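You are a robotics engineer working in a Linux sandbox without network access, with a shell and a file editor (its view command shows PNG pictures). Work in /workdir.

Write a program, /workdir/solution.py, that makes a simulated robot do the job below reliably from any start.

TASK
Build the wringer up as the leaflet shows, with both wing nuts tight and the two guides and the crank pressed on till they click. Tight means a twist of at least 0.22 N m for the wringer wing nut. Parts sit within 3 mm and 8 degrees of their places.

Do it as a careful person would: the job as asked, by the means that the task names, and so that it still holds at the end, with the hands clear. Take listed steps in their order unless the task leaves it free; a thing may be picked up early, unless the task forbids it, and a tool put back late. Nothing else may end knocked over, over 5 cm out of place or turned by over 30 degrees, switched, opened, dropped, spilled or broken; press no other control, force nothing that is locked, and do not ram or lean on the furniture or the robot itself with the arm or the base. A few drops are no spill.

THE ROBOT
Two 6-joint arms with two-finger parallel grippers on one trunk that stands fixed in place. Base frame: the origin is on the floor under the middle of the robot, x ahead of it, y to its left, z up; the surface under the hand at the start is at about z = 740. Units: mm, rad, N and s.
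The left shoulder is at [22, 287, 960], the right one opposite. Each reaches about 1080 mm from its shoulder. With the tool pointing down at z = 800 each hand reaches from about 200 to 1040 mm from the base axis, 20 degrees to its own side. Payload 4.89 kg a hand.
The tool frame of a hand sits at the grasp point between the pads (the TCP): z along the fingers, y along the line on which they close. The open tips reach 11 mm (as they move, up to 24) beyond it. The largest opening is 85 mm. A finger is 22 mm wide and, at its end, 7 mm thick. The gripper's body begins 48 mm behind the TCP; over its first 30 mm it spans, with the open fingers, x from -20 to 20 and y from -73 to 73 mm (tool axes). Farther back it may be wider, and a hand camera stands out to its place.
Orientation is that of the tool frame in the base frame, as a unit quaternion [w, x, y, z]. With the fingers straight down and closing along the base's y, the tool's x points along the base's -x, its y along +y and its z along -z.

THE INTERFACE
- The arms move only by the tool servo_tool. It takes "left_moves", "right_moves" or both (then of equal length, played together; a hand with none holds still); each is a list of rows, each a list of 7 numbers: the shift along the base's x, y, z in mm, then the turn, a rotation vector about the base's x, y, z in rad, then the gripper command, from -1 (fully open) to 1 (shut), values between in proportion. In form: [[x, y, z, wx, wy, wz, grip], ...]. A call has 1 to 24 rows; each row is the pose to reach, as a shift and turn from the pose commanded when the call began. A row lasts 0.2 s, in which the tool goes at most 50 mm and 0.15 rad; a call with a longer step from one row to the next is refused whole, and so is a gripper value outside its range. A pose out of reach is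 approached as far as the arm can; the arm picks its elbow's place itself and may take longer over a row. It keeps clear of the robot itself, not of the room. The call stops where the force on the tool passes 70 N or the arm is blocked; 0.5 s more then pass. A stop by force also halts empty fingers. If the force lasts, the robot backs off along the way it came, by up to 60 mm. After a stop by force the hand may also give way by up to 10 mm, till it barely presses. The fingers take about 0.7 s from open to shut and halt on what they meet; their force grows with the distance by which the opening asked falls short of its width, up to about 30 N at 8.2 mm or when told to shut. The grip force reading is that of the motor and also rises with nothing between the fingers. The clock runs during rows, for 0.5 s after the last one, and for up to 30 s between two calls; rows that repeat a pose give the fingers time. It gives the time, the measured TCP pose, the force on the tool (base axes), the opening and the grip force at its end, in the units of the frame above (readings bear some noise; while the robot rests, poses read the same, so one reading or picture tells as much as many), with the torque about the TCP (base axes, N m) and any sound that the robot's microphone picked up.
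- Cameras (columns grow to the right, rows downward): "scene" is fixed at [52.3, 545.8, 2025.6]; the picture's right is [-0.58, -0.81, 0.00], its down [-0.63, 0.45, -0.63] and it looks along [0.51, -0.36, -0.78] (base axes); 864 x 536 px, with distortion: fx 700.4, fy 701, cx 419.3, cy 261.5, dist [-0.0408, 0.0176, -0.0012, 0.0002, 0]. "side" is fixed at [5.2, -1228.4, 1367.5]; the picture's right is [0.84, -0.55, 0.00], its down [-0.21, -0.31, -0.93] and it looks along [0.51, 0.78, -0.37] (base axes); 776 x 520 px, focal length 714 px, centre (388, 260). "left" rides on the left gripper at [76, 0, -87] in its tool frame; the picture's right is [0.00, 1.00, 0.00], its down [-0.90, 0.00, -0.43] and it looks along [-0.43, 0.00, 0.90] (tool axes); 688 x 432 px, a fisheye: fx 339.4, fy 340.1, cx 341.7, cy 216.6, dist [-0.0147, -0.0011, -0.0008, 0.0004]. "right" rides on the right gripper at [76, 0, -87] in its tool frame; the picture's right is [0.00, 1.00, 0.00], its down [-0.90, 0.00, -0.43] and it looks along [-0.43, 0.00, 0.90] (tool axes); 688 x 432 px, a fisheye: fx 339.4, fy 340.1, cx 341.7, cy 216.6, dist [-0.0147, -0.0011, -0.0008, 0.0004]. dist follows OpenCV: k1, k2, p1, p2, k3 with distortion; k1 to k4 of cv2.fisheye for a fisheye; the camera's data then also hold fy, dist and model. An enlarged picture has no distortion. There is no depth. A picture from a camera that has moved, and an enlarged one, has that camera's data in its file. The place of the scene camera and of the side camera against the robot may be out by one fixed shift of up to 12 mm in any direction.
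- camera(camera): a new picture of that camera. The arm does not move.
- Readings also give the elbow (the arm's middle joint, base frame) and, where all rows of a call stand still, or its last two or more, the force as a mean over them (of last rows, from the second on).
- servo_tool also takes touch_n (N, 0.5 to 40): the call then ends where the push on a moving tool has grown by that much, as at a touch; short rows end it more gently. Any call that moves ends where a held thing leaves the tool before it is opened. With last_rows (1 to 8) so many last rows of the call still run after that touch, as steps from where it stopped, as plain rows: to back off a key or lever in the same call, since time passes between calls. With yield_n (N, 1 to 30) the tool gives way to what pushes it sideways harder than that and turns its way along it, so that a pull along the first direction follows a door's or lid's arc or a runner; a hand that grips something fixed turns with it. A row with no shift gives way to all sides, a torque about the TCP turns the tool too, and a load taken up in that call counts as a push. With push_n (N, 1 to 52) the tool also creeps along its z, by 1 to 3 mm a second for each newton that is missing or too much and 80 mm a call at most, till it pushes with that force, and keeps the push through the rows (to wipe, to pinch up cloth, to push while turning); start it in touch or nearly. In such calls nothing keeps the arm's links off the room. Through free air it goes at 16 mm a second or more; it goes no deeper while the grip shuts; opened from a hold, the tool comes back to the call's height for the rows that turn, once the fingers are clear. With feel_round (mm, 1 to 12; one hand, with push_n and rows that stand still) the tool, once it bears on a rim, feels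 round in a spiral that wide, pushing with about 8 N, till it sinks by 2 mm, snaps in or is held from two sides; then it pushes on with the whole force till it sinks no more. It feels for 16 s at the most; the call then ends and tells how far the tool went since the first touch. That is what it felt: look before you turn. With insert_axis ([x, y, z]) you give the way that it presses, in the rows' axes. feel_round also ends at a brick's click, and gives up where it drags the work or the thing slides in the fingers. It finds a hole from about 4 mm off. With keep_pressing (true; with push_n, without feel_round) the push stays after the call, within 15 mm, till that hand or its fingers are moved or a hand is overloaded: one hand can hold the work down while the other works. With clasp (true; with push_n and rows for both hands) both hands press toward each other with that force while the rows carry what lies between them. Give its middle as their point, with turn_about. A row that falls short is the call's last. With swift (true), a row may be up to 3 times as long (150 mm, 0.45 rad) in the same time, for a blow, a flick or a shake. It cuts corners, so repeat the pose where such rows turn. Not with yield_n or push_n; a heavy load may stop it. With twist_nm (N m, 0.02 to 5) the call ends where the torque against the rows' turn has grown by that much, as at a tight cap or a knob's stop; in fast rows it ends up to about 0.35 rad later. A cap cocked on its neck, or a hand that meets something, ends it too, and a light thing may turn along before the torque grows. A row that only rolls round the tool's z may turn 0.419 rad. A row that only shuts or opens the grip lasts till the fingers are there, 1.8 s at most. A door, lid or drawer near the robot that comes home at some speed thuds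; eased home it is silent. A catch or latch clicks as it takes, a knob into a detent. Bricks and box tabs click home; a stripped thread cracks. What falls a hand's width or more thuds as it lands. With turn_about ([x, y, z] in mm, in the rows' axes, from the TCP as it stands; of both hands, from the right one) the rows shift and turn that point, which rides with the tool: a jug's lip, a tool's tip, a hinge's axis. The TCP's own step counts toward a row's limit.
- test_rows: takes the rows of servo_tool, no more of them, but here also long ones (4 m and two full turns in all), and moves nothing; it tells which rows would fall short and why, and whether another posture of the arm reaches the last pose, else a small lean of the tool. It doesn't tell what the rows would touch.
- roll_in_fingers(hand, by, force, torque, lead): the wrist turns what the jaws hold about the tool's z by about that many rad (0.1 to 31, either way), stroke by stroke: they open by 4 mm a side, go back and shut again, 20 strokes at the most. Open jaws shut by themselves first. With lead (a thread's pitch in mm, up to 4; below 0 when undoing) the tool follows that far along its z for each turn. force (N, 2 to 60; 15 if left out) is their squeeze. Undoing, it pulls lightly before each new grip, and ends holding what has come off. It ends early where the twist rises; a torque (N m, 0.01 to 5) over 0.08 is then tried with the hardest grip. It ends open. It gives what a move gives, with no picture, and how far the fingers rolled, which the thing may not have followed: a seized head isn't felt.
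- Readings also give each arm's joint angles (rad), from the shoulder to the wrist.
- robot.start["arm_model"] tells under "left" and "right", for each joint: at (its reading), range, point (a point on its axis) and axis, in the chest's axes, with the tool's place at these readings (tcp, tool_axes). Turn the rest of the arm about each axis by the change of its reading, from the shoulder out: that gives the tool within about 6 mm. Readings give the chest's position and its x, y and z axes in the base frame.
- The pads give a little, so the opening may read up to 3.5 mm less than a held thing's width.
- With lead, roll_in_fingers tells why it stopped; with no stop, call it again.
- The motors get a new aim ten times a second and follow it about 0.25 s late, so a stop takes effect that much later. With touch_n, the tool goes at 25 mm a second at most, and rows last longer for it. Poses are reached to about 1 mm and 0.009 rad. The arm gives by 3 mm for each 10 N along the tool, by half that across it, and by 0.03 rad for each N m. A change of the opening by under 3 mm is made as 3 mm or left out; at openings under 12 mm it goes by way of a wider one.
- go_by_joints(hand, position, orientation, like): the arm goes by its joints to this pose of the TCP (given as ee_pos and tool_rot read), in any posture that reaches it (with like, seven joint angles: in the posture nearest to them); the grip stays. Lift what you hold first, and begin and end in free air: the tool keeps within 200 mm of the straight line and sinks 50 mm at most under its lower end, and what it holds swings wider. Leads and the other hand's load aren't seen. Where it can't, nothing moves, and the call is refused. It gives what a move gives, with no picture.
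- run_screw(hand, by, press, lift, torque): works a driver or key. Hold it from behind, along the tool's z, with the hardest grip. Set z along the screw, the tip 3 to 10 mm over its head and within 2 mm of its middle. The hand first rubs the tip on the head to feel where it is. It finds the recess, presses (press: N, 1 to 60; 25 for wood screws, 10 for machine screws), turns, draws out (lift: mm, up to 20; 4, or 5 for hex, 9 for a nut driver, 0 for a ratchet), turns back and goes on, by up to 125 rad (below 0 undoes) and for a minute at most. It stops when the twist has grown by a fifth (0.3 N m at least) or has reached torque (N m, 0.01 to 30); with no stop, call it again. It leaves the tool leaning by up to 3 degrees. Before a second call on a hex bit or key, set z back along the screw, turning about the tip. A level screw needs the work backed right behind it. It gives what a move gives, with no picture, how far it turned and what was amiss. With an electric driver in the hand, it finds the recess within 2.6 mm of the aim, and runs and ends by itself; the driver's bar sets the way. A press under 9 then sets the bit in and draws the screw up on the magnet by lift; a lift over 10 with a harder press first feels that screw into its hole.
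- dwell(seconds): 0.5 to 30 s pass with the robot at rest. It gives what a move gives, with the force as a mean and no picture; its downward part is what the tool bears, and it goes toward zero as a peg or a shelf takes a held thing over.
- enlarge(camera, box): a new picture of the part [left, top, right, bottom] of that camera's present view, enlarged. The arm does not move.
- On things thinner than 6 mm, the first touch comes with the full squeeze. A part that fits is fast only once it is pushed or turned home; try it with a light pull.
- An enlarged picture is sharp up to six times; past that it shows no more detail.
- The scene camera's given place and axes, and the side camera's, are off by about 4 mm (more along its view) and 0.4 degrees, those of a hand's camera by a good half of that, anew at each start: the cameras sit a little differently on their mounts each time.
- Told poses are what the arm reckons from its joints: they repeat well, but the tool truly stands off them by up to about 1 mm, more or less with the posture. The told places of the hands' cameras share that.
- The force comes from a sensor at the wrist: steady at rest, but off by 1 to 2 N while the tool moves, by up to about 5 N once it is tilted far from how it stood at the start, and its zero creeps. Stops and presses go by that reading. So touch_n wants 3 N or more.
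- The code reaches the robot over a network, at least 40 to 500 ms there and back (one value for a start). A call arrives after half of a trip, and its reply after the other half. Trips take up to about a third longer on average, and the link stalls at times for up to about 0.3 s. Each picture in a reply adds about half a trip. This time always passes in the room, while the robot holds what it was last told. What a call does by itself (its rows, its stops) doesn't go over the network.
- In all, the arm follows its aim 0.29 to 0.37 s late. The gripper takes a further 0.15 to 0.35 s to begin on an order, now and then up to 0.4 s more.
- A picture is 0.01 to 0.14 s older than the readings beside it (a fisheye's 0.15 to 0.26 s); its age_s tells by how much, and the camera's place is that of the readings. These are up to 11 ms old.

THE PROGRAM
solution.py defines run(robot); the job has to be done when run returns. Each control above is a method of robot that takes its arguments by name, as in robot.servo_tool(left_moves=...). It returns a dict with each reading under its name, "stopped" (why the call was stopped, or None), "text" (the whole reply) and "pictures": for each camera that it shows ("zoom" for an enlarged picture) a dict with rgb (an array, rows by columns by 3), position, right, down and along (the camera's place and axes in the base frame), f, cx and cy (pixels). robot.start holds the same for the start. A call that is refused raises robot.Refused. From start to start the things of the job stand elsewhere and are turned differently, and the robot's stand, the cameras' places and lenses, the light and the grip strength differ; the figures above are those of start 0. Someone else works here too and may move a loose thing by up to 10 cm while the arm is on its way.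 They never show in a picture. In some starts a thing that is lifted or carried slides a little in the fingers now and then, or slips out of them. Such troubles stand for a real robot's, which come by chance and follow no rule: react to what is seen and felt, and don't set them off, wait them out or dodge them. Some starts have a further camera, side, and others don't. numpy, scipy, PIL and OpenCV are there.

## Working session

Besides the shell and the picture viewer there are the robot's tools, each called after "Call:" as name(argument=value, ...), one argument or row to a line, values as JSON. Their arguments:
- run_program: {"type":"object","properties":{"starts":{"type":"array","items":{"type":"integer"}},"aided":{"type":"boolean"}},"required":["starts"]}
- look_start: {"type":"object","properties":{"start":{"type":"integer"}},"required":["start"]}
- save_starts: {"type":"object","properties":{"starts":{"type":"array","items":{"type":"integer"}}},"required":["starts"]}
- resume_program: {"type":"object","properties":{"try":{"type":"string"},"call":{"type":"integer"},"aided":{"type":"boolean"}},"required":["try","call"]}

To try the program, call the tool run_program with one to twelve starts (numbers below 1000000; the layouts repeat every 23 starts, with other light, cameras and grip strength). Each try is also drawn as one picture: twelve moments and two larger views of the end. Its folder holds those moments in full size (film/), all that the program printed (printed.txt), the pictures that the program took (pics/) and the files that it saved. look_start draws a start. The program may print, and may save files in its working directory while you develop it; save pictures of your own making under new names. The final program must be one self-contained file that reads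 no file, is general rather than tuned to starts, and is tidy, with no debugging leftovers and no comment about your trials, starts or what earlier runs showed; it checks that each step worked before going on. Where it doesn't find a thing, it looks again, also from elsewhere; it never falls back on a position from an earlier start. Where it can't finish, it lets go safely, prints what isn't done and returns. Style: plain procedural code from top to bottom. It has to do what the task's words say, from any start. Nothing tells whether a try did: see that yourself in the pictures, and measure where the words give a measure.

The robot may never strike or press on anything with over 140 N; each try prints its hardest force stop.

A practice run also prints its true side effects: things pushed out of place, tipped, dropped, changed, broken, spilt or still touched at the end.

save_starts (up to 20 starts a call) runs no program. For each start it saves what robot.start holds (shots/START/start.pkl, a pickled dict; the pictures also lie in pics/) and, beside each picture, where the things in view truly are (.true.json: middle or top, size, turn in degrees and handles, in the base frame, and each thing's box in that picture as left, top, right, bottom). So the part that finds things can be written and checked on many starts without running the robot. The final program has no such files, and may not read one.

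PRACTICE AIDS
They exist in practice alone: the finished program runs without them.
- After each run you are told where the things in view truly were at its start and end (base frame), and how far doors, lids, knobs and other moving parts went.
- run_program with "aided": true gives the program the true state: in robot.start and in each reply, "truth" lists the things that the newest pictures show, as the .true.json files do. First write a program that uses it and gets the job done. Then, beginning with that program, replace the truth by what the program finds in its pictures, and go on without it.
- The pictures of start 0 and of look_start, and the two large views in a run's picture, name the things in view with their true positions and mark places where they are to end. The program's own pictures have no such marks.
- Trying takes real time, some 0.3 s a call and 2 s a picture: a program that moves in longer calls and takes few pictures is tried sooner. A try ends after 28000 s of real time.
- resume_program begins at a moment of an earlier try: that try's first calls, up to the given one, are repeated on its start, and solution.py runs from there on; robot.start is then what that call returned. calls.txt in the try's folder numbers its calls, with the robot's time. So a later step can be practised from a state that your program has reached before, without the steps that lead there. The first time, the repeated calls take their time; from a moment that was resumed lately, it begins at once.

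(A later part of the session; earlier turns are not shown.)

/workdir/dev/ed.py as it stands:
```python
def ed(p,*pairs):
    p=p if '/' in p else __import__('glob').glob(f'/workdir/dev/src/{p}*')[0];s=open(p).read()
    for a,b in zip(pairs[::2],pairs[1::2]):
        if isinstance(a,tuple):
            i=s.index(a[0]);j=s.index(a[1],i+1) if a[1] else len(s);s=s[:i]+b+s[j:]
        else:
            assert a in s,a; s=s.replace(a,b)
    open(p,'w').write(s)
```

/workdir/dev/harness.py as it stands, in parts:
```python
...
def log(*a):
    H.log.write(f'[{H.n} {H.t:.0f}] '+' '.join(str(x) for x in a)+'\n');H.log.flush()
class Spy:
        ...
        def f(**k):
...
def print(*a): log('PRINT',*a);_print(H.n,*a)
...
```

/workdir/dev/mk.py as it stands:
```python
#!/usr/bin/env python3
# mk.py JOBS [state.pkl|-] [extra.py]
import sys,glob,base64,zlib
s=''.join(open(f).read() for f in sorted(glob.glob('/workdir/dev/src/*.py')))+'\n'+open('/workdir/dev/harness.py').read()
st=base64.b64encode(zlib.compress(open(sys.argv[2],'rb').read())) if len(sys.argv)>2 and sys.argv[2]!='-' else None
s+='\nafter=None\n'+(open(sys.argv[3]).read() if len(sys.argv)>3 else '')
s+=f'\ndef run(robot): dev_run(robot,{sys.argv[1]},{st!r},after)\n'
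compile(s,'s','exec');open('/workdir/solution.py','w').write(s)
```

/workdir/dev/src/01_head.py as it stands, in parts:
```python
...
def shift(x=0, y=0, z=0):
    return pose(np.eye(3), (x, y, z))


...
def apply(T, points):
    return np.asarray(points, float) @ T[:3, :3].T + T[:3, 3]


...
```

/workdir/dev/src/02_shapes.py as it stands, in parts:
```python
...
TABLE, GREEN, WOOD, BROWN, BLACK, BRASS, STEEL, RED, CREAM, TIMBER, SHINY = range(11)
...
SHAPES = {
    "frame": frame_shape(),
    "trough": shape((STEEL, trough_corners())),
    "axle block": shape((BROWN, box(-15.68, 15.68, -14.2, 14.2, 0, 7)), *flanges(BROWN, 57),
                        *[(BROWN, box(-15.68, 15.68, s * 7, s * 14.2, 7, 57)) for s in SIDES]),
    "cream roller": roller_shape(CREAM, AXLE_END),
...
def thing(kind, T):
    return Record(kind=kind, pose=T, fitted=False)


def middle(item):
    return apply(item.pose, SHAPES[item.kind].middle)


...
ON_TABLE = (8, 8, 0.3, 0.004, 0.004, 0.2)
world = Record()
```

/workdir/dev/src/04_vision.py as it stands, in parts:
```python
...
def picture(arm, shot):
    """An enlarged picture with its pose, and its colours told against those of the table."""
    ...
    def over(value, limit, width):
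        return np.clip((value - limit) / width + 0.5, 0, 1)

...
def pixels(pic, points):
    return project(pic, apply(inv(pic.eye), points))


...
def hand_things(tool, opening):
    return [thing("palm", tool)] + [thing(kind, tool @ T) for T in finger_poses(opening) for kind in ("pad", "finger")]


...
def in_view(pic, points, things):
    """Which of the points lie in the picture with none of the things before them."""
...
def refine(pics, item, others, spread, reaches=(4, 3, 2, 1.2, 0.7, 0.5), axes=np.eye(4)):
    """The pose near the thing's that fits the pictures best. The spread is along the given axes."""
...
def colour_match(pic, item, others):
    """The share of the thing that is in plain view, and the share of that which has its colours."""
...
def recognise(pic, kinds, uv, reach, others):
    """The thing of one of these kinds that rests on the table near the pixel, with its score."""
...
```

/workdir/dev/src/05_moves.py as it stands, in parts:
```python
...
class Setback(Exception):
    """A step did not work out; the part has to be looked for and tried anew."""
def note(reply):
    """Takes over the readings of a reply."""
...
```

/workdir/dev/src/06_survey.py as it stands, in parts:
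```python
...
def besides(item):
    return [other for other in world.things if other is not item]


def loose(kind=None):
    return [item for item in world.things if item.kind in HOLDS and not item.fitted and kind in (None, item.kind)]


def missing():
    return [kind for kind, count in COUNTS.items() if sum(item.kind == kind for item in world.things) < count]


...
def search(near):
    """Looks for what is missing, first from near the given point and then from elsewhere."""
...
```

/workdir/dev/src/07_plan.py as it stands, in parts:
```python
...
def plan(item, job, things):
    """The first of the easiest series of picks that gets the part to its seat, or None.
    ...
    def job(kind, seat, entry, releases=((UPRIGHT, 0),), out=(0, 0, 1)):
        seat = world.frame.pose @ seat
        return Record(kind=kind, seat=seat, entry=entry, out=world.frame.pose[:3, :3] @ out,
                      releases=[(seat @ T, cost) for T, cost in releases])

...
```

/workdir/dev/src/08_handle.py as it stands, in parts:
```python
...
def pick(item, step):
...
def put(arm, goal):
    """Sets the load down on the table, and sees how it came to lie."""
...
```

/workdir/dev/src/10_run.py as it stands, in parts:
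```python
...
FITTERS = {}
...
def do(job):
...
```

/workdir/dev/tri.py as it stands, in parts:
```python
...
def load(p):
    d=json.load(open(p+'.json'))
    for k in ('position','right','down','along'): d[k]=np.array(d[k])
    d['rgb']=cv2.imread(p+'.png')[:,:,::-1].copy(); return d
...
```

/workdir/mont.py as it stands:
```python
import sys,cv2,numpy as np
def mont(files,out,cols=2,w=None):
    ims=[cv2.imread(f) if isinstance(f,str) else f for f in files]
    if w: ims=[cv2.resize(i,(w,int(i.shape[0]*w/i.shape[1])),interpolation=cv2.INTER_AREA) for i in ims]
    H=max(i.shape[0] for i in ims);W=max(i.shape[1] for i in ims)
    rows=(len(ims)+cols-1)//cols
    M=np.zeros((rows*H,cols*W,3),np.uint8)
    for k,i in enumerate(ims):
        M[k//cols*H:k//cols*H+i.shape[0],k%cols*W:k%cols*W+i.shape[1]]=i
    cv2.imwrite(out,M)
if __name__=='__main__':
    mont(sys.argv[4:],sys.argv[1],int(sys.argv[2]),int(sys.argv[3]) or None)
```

View /workdir/pics/m1.png

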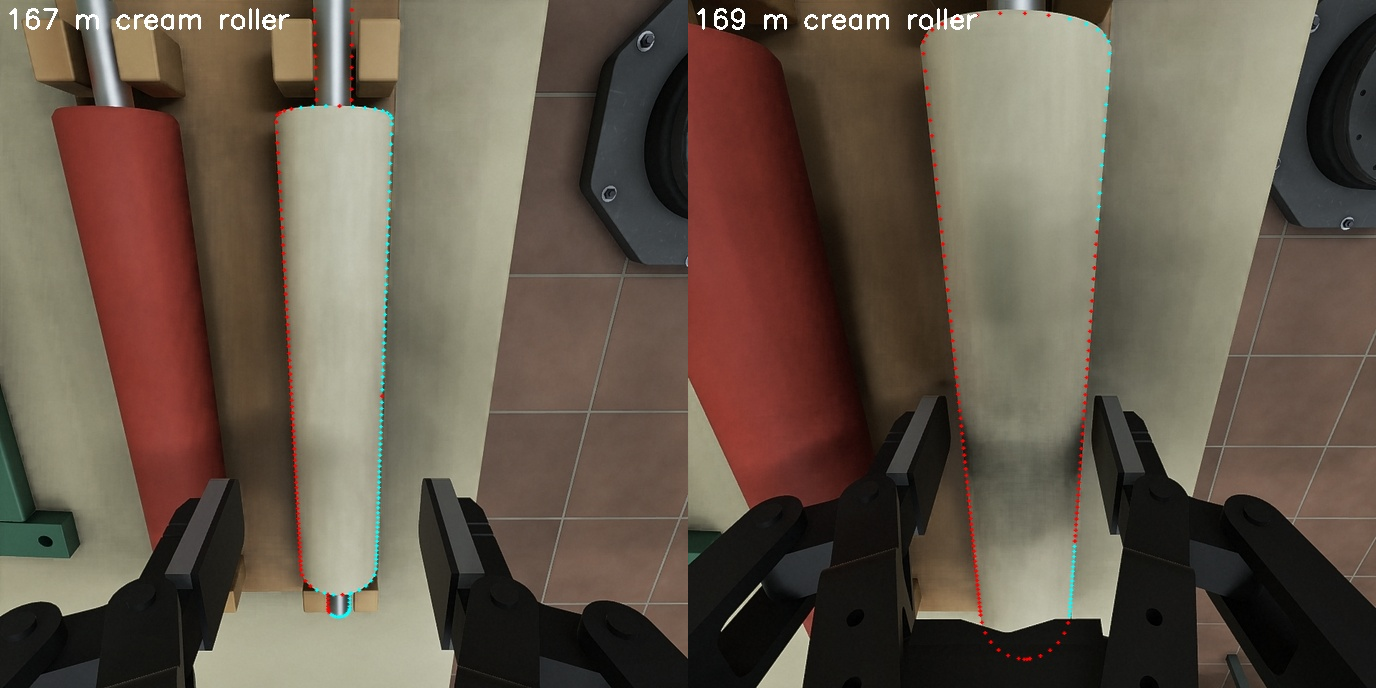

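```bash
cd /workdir/dev; cat >> tl.py <<'E'
import pickle
def rec(run,n):
    """a recorded picture of a run: pic, arm; sets world.things"""
    d=glob.glob(f'/workdir/runs/{run:03d}_*')[0]
    st=sorted(glob.glob(d+'/state*.pkl'))
    if st: vars(world).update(pickle.load(open(st[0],'rb')))
    else: world.table_z=740;world.table=np.array([[500,-1400],[1150,1400]])
    shot,arm,world.things=pickle.load(open(f'{d}/r{n:04d}.pkl','rb'))
    shot['rgb']=cv2.imread(f'{d}/r{n:04d}.png')[:,:,::-1].copy()
    if world.things: world.frame=world.things[0]
    pic=picture(arm,shot);pic.rgb=shot['rgb'];return pic,arm
def recs(run): return [int(f[-8:-4]) for f in sorted(glob.glob(f'/workdir/runs/{run:03d}_*/r0*.pkl')+glob.glob(f'/workdir/runs/{run:03d}_*/r1*.pkl'))]
def mm(v): return np.round(v*np.array([1,1,1,57.3,57.3,57.3]),2)
E
cat > t1.py <<'E'
from tl import *
for run in (7,8,10):
  for n in recs(run):
    if n>180: break
    pic,arm=rec(run,n)
    c=[t for t in world.things if t.kind=='cream roller']
    if not c: continue
    P=apply(c[0].pose,SHAPES['cream roller'].inner[0]);m=in_view(pic,P,hand_things(pic.tool,pic.opening)+[world.frame])
    if m.mean()<.5: continue
    u,v=pixels(pic,P[m]).astype(int).T;t=pic.tint[v,u]
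    r,g,b=np.log(cv2.GaussianBlur(pic.rgb.astype(np.float32),(0,0),1)[5,5]+12);off=np.array([(r+g+b)/3,r-g-.45*(g-b),g-b])-pic.tint[5,5]
    print(run,n,arm.name,'table',off.round(3).tolist(),'roller',*[np.percentile(t[:,k],(10,50,90)).round(2) for k in range(3)])
E
python3 t1.py | sed 's/\(\.[0-9][0-9][0-9]\)[0-9]*/\1/g'
```

```text
7 61 left table [5.085, -0.050, 0.248] roller [0.11 0.25 0.29] [0.01 0.02 0.03] [-0.14 -0.12 -0.06]
7 64 left table [4.997, -0.048, 0.256] roller [0.19 0.32 0.36] [0.01 0.02 0.03] [-0.14 -0.13 -0.07]
7 67 left table [4.926, -0.045, 0.244] roller [0.2  0.32 0.36] [0.   0.01 0.02] [-0.13 -0.12 -0.06]
7 75 left table [5.037, -0.050, 0.243] roller [0.11 0.26 0.29] [0.01 0.02 0.03] [-0.13 -0.12 -0.05]
7 77 left table [5.012, -0.050, 0.233] roller [0.11 0.24 0.26] [0.01 0.02 0.02] [-0.12 -0.11 -0.05]
7 78 left table [5.000, -0.046, 0.238] roller [0.17 0.29 0.32] [0.01 0.01 0.02] [-0.12 -0.11 -0.05]
7 79 left table [4.998, -0.046, 0.238] roller [0.18 0.3  0.32] [0.01 0.01 0.02] [-0.12 -0.11 -0.05]
7 85 right table [5.033, -0.057, 0.259] roller [0.16 0.32 0.35] [0.01 0.02 0.03] [-0.13 -0.11 -0.05]
7 88 right table [5.142, -0.054, 0.239] roller [-0.01  0.14  0.17] [0.01 0.01 0.02] [-0.1  -0.08 -0.02]
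7 89 right table [5.087, -0.050, 0.254] roller [0.14 0.27 0.3 ] [0.   0.01 0.02] [-0.12 -0.1  -0.05]
7 90 right table [5.057, -0.050, 0.252] roller [0.13 0.27 0.3 ] [0.   0.01 0.02] [-0.12 -0.1  -0.04]
7 91 right table [5.006, -0.050, 0.252] roller [0.13 0.26 0.29] [0.   0.01 0.02] [-0.12 -0.1  -0.04]
8 60 left table [5.165, -0.057, 0.134] roller [0.14 0.27 0.31] [0.02 0.02 0.03] [-0.09 -0.08 -0.05]
8 63 left table [5.039, -0.057, 0.138] roller [0.16 0.29 0.32] [0.02 0.02 0.03] [-0.1  -0.09 -0.05]
8 65 left table [5.0, -0.056, 0.129] roller [0.13 0.25 0.29] [0.01 0.02 0.03] [-0.09 -0.08 -0.04]
8 73 left table [5.092, -0.057, 0.129] roller [0.1  0.24 0.27] [0.02 0.02 0.03] [-0.09 -0.08 -0.04]
8 74 left table [5.079, -0.054, 0.118] roller [0.08 0.21 0.24] [0.01 0.02 0.03] [-0.08 -0.06 -0.02]
8 80 right table [5.065, -0.057, 0.160] roller [0.16 0.31 0.35] [0.02 0.03 0.03] [-0.1  -0.09 -0.05]
10 60 left table [5.166, -0.057, 0.134] roller [0.14 0.27 0.3 ] [0.02 0.02 0.03] [-0.09 -0.08 -0.04]
10 63 left table [5.039, -0.057, 0.138] roller [0.16 0.28 0.32] [0.02 0.02 0.03] [-0.1  -0.09 -0.05]
10 68 left table [5.126, -0.052, 0.127] roller [0.16 0.28 0.31] [0.01 0.02 0.02] [-0.09 -0.08 -0.04]
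10 70 left table [5.038, -0.057, 0.129] roller [0.12 0.24 0.28] [0.01 0.02 0.03] [-0.09 -0.07 -0.03]
10 74 left table [5.070, -0.057, 0.129] roller [0.11 0.24 0.28] [0.02 0.02 0.03] [-0.09 -0.08 -0.04]
10 75 left table [5.017, -0.052, 0.119] roller [0.13 0.25 0.28] [0.01 0.02 0.02] [-0.08 -0.07 -0.03]
10 81 right table [5.093, -0.057, 0.160] roller [0.16 0.31 0.35] [0.02 0.03 0.03] [-0.1  -0.09 -0.05]
10 83 right table [5.111, -0.052, 0.149] roller [0.12 0.24 0.28] [0.01 0.02 0.03] [-0.09 -0.07 -0.04]
10 167 right table [5.010, -0.052, 0.148] roller [-0.02  0.17  0.26] [-0.    0.01  0.02] [-0.06 -0.03  0.02]
10 169 right table [4.959, -0.050, 0.145] roller [-0.32 -0.09  0.22] [-0.01 -0.    0.01] [-0.03 -0.    0.02]
```

```bash
cd /workdir/dev; python3 - <<'E'
from ed import ed
ed('04','''        return plain * over(0.25 * light - yellow, 0.05, 0.08)
''','''        pale = plain * over(-yellow, -0.08, 0.06) * over(light, -1.1, 0.3)
        return pale * (0.45 + 0.55 * over(0.25 * light - yellow, 0.07, 0.06))
''',
'''    merit = np.sqrt(slope) * (like[:, :-2 * gap] - like[:, 2 * gap:]).clip(0)
''','''    inner, outer = like[:, :-2 * gap], like[:, 2 * gap:]
    merit = np.sqrt(slope) * np.maximum(inner - outer, 0.5 * np.minimum(inner, 0.5) * (colours == CREAM)[:, None])
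''')
ed('05','''    return note(world.robot.servo_tool(**{arm.name + "_moves": rows}, **options))
''','''    reply = note(world.robot.servo_tool(**{arm.name + "_moves": rows}, **options))
    if arm.load and arm.opening < 2:
        kind, arm.load, world.last = arm.load.kind, None, arm.tool[:3, 3]
        raise Setback(f"the {kind} slipped out of the fingers")
    return reply
''')
ed('08','width=hold.width)\n    travel','width=hold.width, source=shift(z=2.5) @ planned @ step.symmetry)\n    travel')
ed('10',("def do(job)",None),'''def do(job):
    for _ in range(4):
        try:
            for arm in world.arms:
                if arm.load:
                    return False
            if job.kind in missing():
                search(world.last)
            steps = [(item, step) for item in loose(job.kind) if (step := plan(item, job, besides(item)))]
            if not steps:
                return False
            item, step = min(steps, key=lambda entry: entry[1].cost)
            world.last = middle(item)
            pick(item, step)
            if step.last:
                FITTERS.get(job.kind, lay_in)(step.arm, job, step.goal)
                return True
            put(step.arm, step.goal)
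        except Setback as setback:
            print(setback)
''')
E
cat > t2.py <<'E'
from tl import *
for n in (167,169):
    pic,arm=rec(10,n);it=loose('cream roller')[0]
    T,a=refine([pic],it,besides(it),ON_TABLE,(6,4,3,2,1.2,.7,.5));print(a,colour_match(pic,thing(it.kind,T),besides(it)),middle(thing(it.kind,T)))
pic,arm=rec(10,57);print([t.kind for t in world.things])
for n in (57,58,59):
    pic,arm=rec(10,n);s,it=recognise(pic,['cream roller','trough'],pic.centre,100,[t for t in world.things if t.kind!='cream roller']);print(n,s,it and (it.kind,middle(it)))
E
python3 t2.py; ./mk.py 'range(3,10)' ../runs/010_start29/state3.pkl
```

```text
0.8762376237623762 (0.9926470588235294, np.float32(0.7101092)) [658.17 166.71 766.29]
0.8650306748466258 (0.9852941176470589, np.float32(0.51906186)) [658.11 166.36 766.5 ]
['frame', 'leaflet']
57 0 None
58 0 None
59 0 None
```

Call:
resume_program(
  try="010_start29",
  call=162,
  aided=true,
)

```text
start 29: the program ran to its end; ended at 574 s after 235 calls; force stops 0; side effects: wringer spring1 is still touched; picture: runs/011_start29/film.png
truly, at the start (base frame, mm): drip trough middle [680.0, -243.0, 752.0], turned 77.0 degrees; forked axle block middle [777.0, -521.0, 768.0], turned -89.0 degrees; forked axle block middle [968.0, -372.0, 768.0], turned 151.0 degrees; cream driven roller middle [658.0, 166.0, 766.0], turned 180.0 degrees; red top roller middle [732.0, 180.0, 766.0], turned 0.0 degrees; pale pressure block middle [775.0, -677.0, 760.0], turned -87.0 degrees; pale pressure block middle [637.0, -436.0, 760.0], turned -150.0 degrees; steel coil spring middle [965.0, -441.0, 756.0], turned -156.0 degrees; steel coil spring middle [650.0, -377.0, 756.0], turned -159.0 degrees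; green top yoke middle [836.0, 155.0, 746.0], turned -93.0 degrees; beech feed board middle [939.0, 178.0, 746.0], turned 104.0 degrees; wringer wing nut middle [700.0, -619.0, 748.0], turned -132.0 degrees; wringer wing nut middle [864.0, -563.0, 748.0], turned 25.0 degrees; black cloth guide middle [698.0, -421.0, 751.0], turned -29.0 degrees; black cloth guide middle [935.0, -497.0, 751.0], turned -149.0 degrees; wringer crank middle [858.0, -402.0, 753.0], turned 16.0 degrees
truly, at the end (base frame, mm): drip trough middle [850.0, -150.0, 764.0], turned 90.0 degrees; forked axle block middle [850.0, -30.0, 849.0], turned -90.0 degrees; forked axle block middle [851.0, -269.0, 849.0], turned 90.0 degrees; cream driven roller middle [850.0, -163.0, 835.0], turned -180.0 degrees; red top roller middle [851.0, -151.0, 875.0], turned 0.0 degrees; pale pressure block middle [851.0, -31.0, 901.0], turned -90.0 degrees; pale pressure block middle [850.0, -270.0, 901.0], turned -90.0 degrees; steel coil spring middle [965.0, -441.0, 756.0], turned -156.0 degrees; steel coil spring middle [850.0, -32.0, 938.0], turned -158.0 degrees; green top yoke middle [836.0, 155.0, 746.0], turned -93.0 degrees; beech feed board middle [939.0, 178.0, 746.0], turned 104.0 degrees; wringer wing nut middle [700.0, -619.0, 748.0], turned -132.0 degrees; wringer wing nut middle [864.0, -563.0, 748.0], turned 25.0 degrees; black cloth guide middle [698.0, -421.0, 751.0], turned -29.0 degrees; black cloth guide middle [935.0, -497.0, 751.0], turned -149.0 degrees; wringer crank middle [858.0, -402.0, 753.0], turned 16.0 degrees
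235 the spring does not go in
235 FAILED 7 spring
235 real 308
```

```bash
cd /workdir; cat > dev/lg.sh <<'E'
#!/bin/bash
# lg.sh RUN [from-pattern] : compact log
sed -n "/${2:-STATE}/,\$p" /workdir/runs/$(printf %03d $1)_*/log.txt | grep -v -e "touch_n': 5" -e STATE | sed -e 's/stopped in row \([0-9]*\) ([a-z]* hand)://' -e "s/servo {'touch_n': \([0-9.]*\)}/t\1/" -e 's/, / /g' -e 's/  */ /g' -e 's/\[ /[/g' -e 's/ \]/]/g' -e 's/array//g' | cut -c1-${3:-200}
E
chmod +x dev/lg.sh; dev/lg.sh 11 | head -72; python3 mont.py pics/m1.png 4 400 $(ls runs/011_start29/v*_[lf].jpg | head -16)
```

```text
[0 0] ===== 3 cream roller
[0 0] PICK cream roller [658. 167. 766.] right 1.1 [[0.0 0.0 54.0] [0.0 0.0 80.0]]
[5 280] measure cream roller 0.88 [0.99 0.74] [0.73 -0.52 0.23 0.09 0.02 0.24] true [0.6 0.8 0.2]
[7 284] measure cream roller 0.84 [0.99 0.52] [-0.18 -0.16 0.31 -0.07 -0.01 -0.03] true [0.4 0.6 0.5]
[11 289] load cream roller 0.79 [0.98 0.5] [-0.29 -0.43 -0.89 0.01 0.09 -0.03] w 39.7 F [-0.1 0. -5.6] true [-0.2 0.7 1.8]
[14 296] load cream roller 0.81 [0.98 0.63] [-0.34 -0.37 -0.03 0. -0.03 0.01] w 39.7 F [0. 0. -4.6] true [0.6 0.2 1.5]
[15 296] frame 0.69 [0.43 -0.04 0.05] [-0.01 0.01 0.04]
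[22 306] t6 [850.1 -150.4 847.5] F [0.3 -0.8 -2.8] M [0.07 0.08 0.02] w 39.7 TOUCH
[23 307] t6 [849.8 -150.4 847.5] F [-0.5 0.3 -2.9] M [0.05 0.0 -0.05] w 39.7 TOUCH
[24 308] t6 [849.7 -150.6 847.5] F [0.1 -0.5 -3.4] M [0.06 0.01 -0.02] w 39.7 TOUCH
[31 317] t6 [849.9 -149.7 847.5] F [-0.4 -1.3 -2.2] M [0.37 -0.07 -0.02] w 39.7 TOUCH
[32 318] t6 [850.1 -149.8 847.4] F [0.1 -0.7 -2.4] M [0.17 -0.03 -0.02] w 39.7 TOUCH
[33 319] let go cream roller [1.14 0.39 96.01] tilt [0.3 -57.3]
[34 321] ===== 4 red roller
[34 321] PICK red roller [732. 180. 766.] right 1.1 [[-0.0 -0.0 57.0] [0.0 0.0 80.0]]
[38 332] measure red roller 0.86 [1. 0.99] [0.15 -0.29 0.15 0.11 0.02 0.31] true [-0.1 0.1 0.]
[40 336] measure red roller 0.93 [0.99 0.98] [0.58 0.2 0.66 -0.06 -0.02 -0.02] true [0.5 0.3 0.7]
[44 341] load red roller 0.87 [0.99 0.96] [-0.25 -0.54 -0.37 0. -0.16 0.14] w 40.0 F [0.2 -0.3 -5.8] true [0.2 0.8 1.4]
[47 348] load red roller 0.89 [0.99 0.96] [0.31 -0.16 -0.1 0.01 -0.16 0.04] w 40.0 F [0.4 0.4 -4.8] true [0.3 0.2 1.1]
[48 348] frame 0.69 [0.21 -0.05 0.06] [-0.01 0.01 0.05]
[55 356] t6 [849.3 -150.2 887.8] F [0.2 -0.2 -4.2] M [0.06 0.01 -0.02] w 39.7 TOUCH
[56 358] let go red roller [0.36 -0.86 135.96] tilt [0.3 -57.3]
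[57 359] ===== 5 pressure block
[57 359] PICK pressure block [776. -676. 760.] right 1.5 [[4.0 3.0 34.0] [5.0 -2.0 -18.0]]
[62 373] measure pressure block 0.99 [1. 0.92] [0.44 -0.61 0.6 -0.02 0.09 0.03] true [1.8 0. 1.1]
[64 377] measure pressure block 1.0 [1. 0.96] [-0.19 0.06 0.62 0.02 -0.02 -0.02] true [1.6 0.1 1.7]
[68 381] load pressure block 0.98 [1. 0.97] [0.24 -0.19 -0.18 -0.41 0.13 -0.1] w 31.7 F [0.1 -0.2 -0.9] true [1.1 0.3 1.]
[71 390] load pressure block 0.99 [1. 0.95] [0.05 -0.2 0.3 -0.13 0.09 0.12] w 31.7 F [0.3 0.6 -0.3] true [0.4 -0.1 1.4]
[72 390] frame 0.55 [0.32 -0.27 0.15] [0.05 -0.01 -0.01]
[79 399] t6 [848.7 -29.9 924.9] F [-0.5 -0.7 1.2] M [-0.01 -0.1 -0.04] w 31.7 TOUCH
[80 400] let go pressure block [0.72 119.03 141.28] tilt [-0.2 -0.1]
[81 402] ===== 6 pressure block
[81 402] PICK pressure block [638. -436. 761.] right 1.5 [[7.0 -7.0 -48.0] [10.0 -0.0 -1.0]]
[85 411] measure pressure block 0.98 [1. 0.94] [-0.45 0.52 0.55 0.03 0.05 -0.09] true [0.8 0.6 1.1]
[87 415] measure pressure block 0.97 [1. 0.98] [0.03 -0.45 0.62 -0.03 0.02 0.01] true [0.8 0.2 1.7]
[91 420] load pressure block 0.98 [1. 0.97] [0.21 0.63 -0.67 -0.48 0.14 -0.13] w 31.7 F [0. 0.2 -0.1] true [0.3 -0. 1.3]
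[94 428] load pressure block 1.0 [1. 0.98] [-0.27 -0.83 0.03 -0.05 -0.04 -0.02] w 31.7 F [0.3 -0.2 -0.2] true [0. 0.3 1.3]
[95 428] frame 0.53 [-0.66 -0.21 0.04] [-0.01 0. 0.06]
[99 435] t6 [847.3 -269.1 925.2] F [0.6 0.3 1.5] M [0.03 0.01 -0.02] w 31.7 TOUCH
[100 436] let go pressure block [0.12 -120. 141.67] tilt [-0.4 -0.1]
[101 437] ===== 7 spring
[101 437] PICK spring [650. -377. 755.] right 2.2 [[15.0 2.0 8.0] [14.0 -5.0 -18.0]]
[105 447] measure spring 0.91 [1. 0.87] [0.96 0.08 -0.14 -0.03 -0.12 -2.07] true [1.2 0.5 -0.7]
[107 452] measure spring 0.97 [1. 0.85] [0.75 -0.27 0.03 -0.01 -0.02 4.77] true [1.9 0.3 -0.7]
[111 456] load spring 0.93 [1. 0.86] [0.99 -0.13 -1.22 0.3 -2.61 -0.19] w 17.6 F [0.6 -0.7 0.5] true [0.1 0.7 0.2]
[114 464] load spring 0.58 [0.78 0.84] [0.61 -0. -0.28 0.35 -3.26 -0.14] w 17.6 F [0.4 0. -0.1] true [0.3 0.5 1.3]
[115 464] frame 0.59 [0.38 -0.6 0.53] [0.05 0.02 -0.18]
[118 467] t6 [849.4 -31.4 960.5] F [-0.8 0.6 1.6] M [-0.03 0.0 -0.02] w 17.6 TOUCH
[125 473] t6 [849.6 -31.2 960.7] F [-1.3 -0.1 1.2] M [0.02 0.06 0.0] w 17.6 TOUCH
[129 477] t6 [849.8 -29.4 960.4] F [-3.2 -1.5 1.2] M [-0.02 0.12 -0.04] w 17.6 TOUCH
[136 484] t6 [848.9 -30.3 960.5] F [0.4 0.2 2.0] M [0.03 0.02 -0.02] w 17.6 TOUCH
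[143 490] t6 [849.0 -30.3 960.6] F [0.3 -0.3 1.6] M [0.04 -0.01 -0.01] w 17.6 TOUCH
[150 496] t6 [849.6 -32.6 960.6] F [0.0 0.4 1.3] M [-0.04 0.06 -0.02] w 17.6 TOUCH
[157 503] t6 [849.9 -31.9 961.0] F [-6.3 -1.5 0.5] M [-0.03 0.22 -0.02] w 17.6 TOUCH
[164 509] t6 [849.9 -31.8 961.0] F [-4.9 -2.4 2.6] M [0.02 0.12 0.03] w 17.6 TOUCH
[171 515] t6 [849.9 -29.7 961.3] F [-4.1 -2.5 2.7] M [0.11 0.05 -0.1] w 17.6 TOUCH
[178 522] t6 [849.7 -29.2 960.6] F [-3.5 -1.2 1.4] M [0.06 0.07 0.01] w 17.6 TOUCH
[185 528] t6 [849.6 -29.0 960.5] F [-0.2 -0.8 1.2] M [0.12 0.05 0.0] w 17.6 TOUCH
[192 535] t6 [849.3 -29.2 960.6] F [0.5 -0.5 1.5] M [0.1 0.02 -0.01] w 17.6 TOUCH
[199 541] t6 [848.7 -30.3 960.5] F [-0.3 -0.5 1.4] M [0.09 -0.1 0.0] w 17.6 TOUCH
[206 548] t6 [848.8 -31.1 960.4] F [0.3 -0.4 1.4] M [0.05 0.02 -0.02] w 17.6 TOUCH
[211 552] t6 [848.2 -31.9 960.7] F [-0.1 0.3 1.2] M [-0.04 -0.05 -0.04] w 17.6 TOUCH
[214 555] t6 [849.0 -32.7 960.5] F [0.8 0.1 2.0] M [0.01 0.06 -0.02] w 17.6 TOUCH
[221 562] t6 [849.6 -32.8 960.4] F [-1.9 1.8 0.7] M [0.12 0.05 0.05] w 17.6 TOUCH
[228 568] t6 [849.6 -32.8 960.7] F [-1.8 0.2 0.3] M [0.03 0.04 0.02] w 17.6 TOUCH
[235 574] t6 [849.7 -32.3 960.6] F [-4.8 -1.5 2.5] M [0.04 0.12 0.02] w 17.6 TOUCH
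[235 574] PRINT the spring does not go in
[235 574] PRINT FAILED 7 spring
[235 574] PRINT real 308
```

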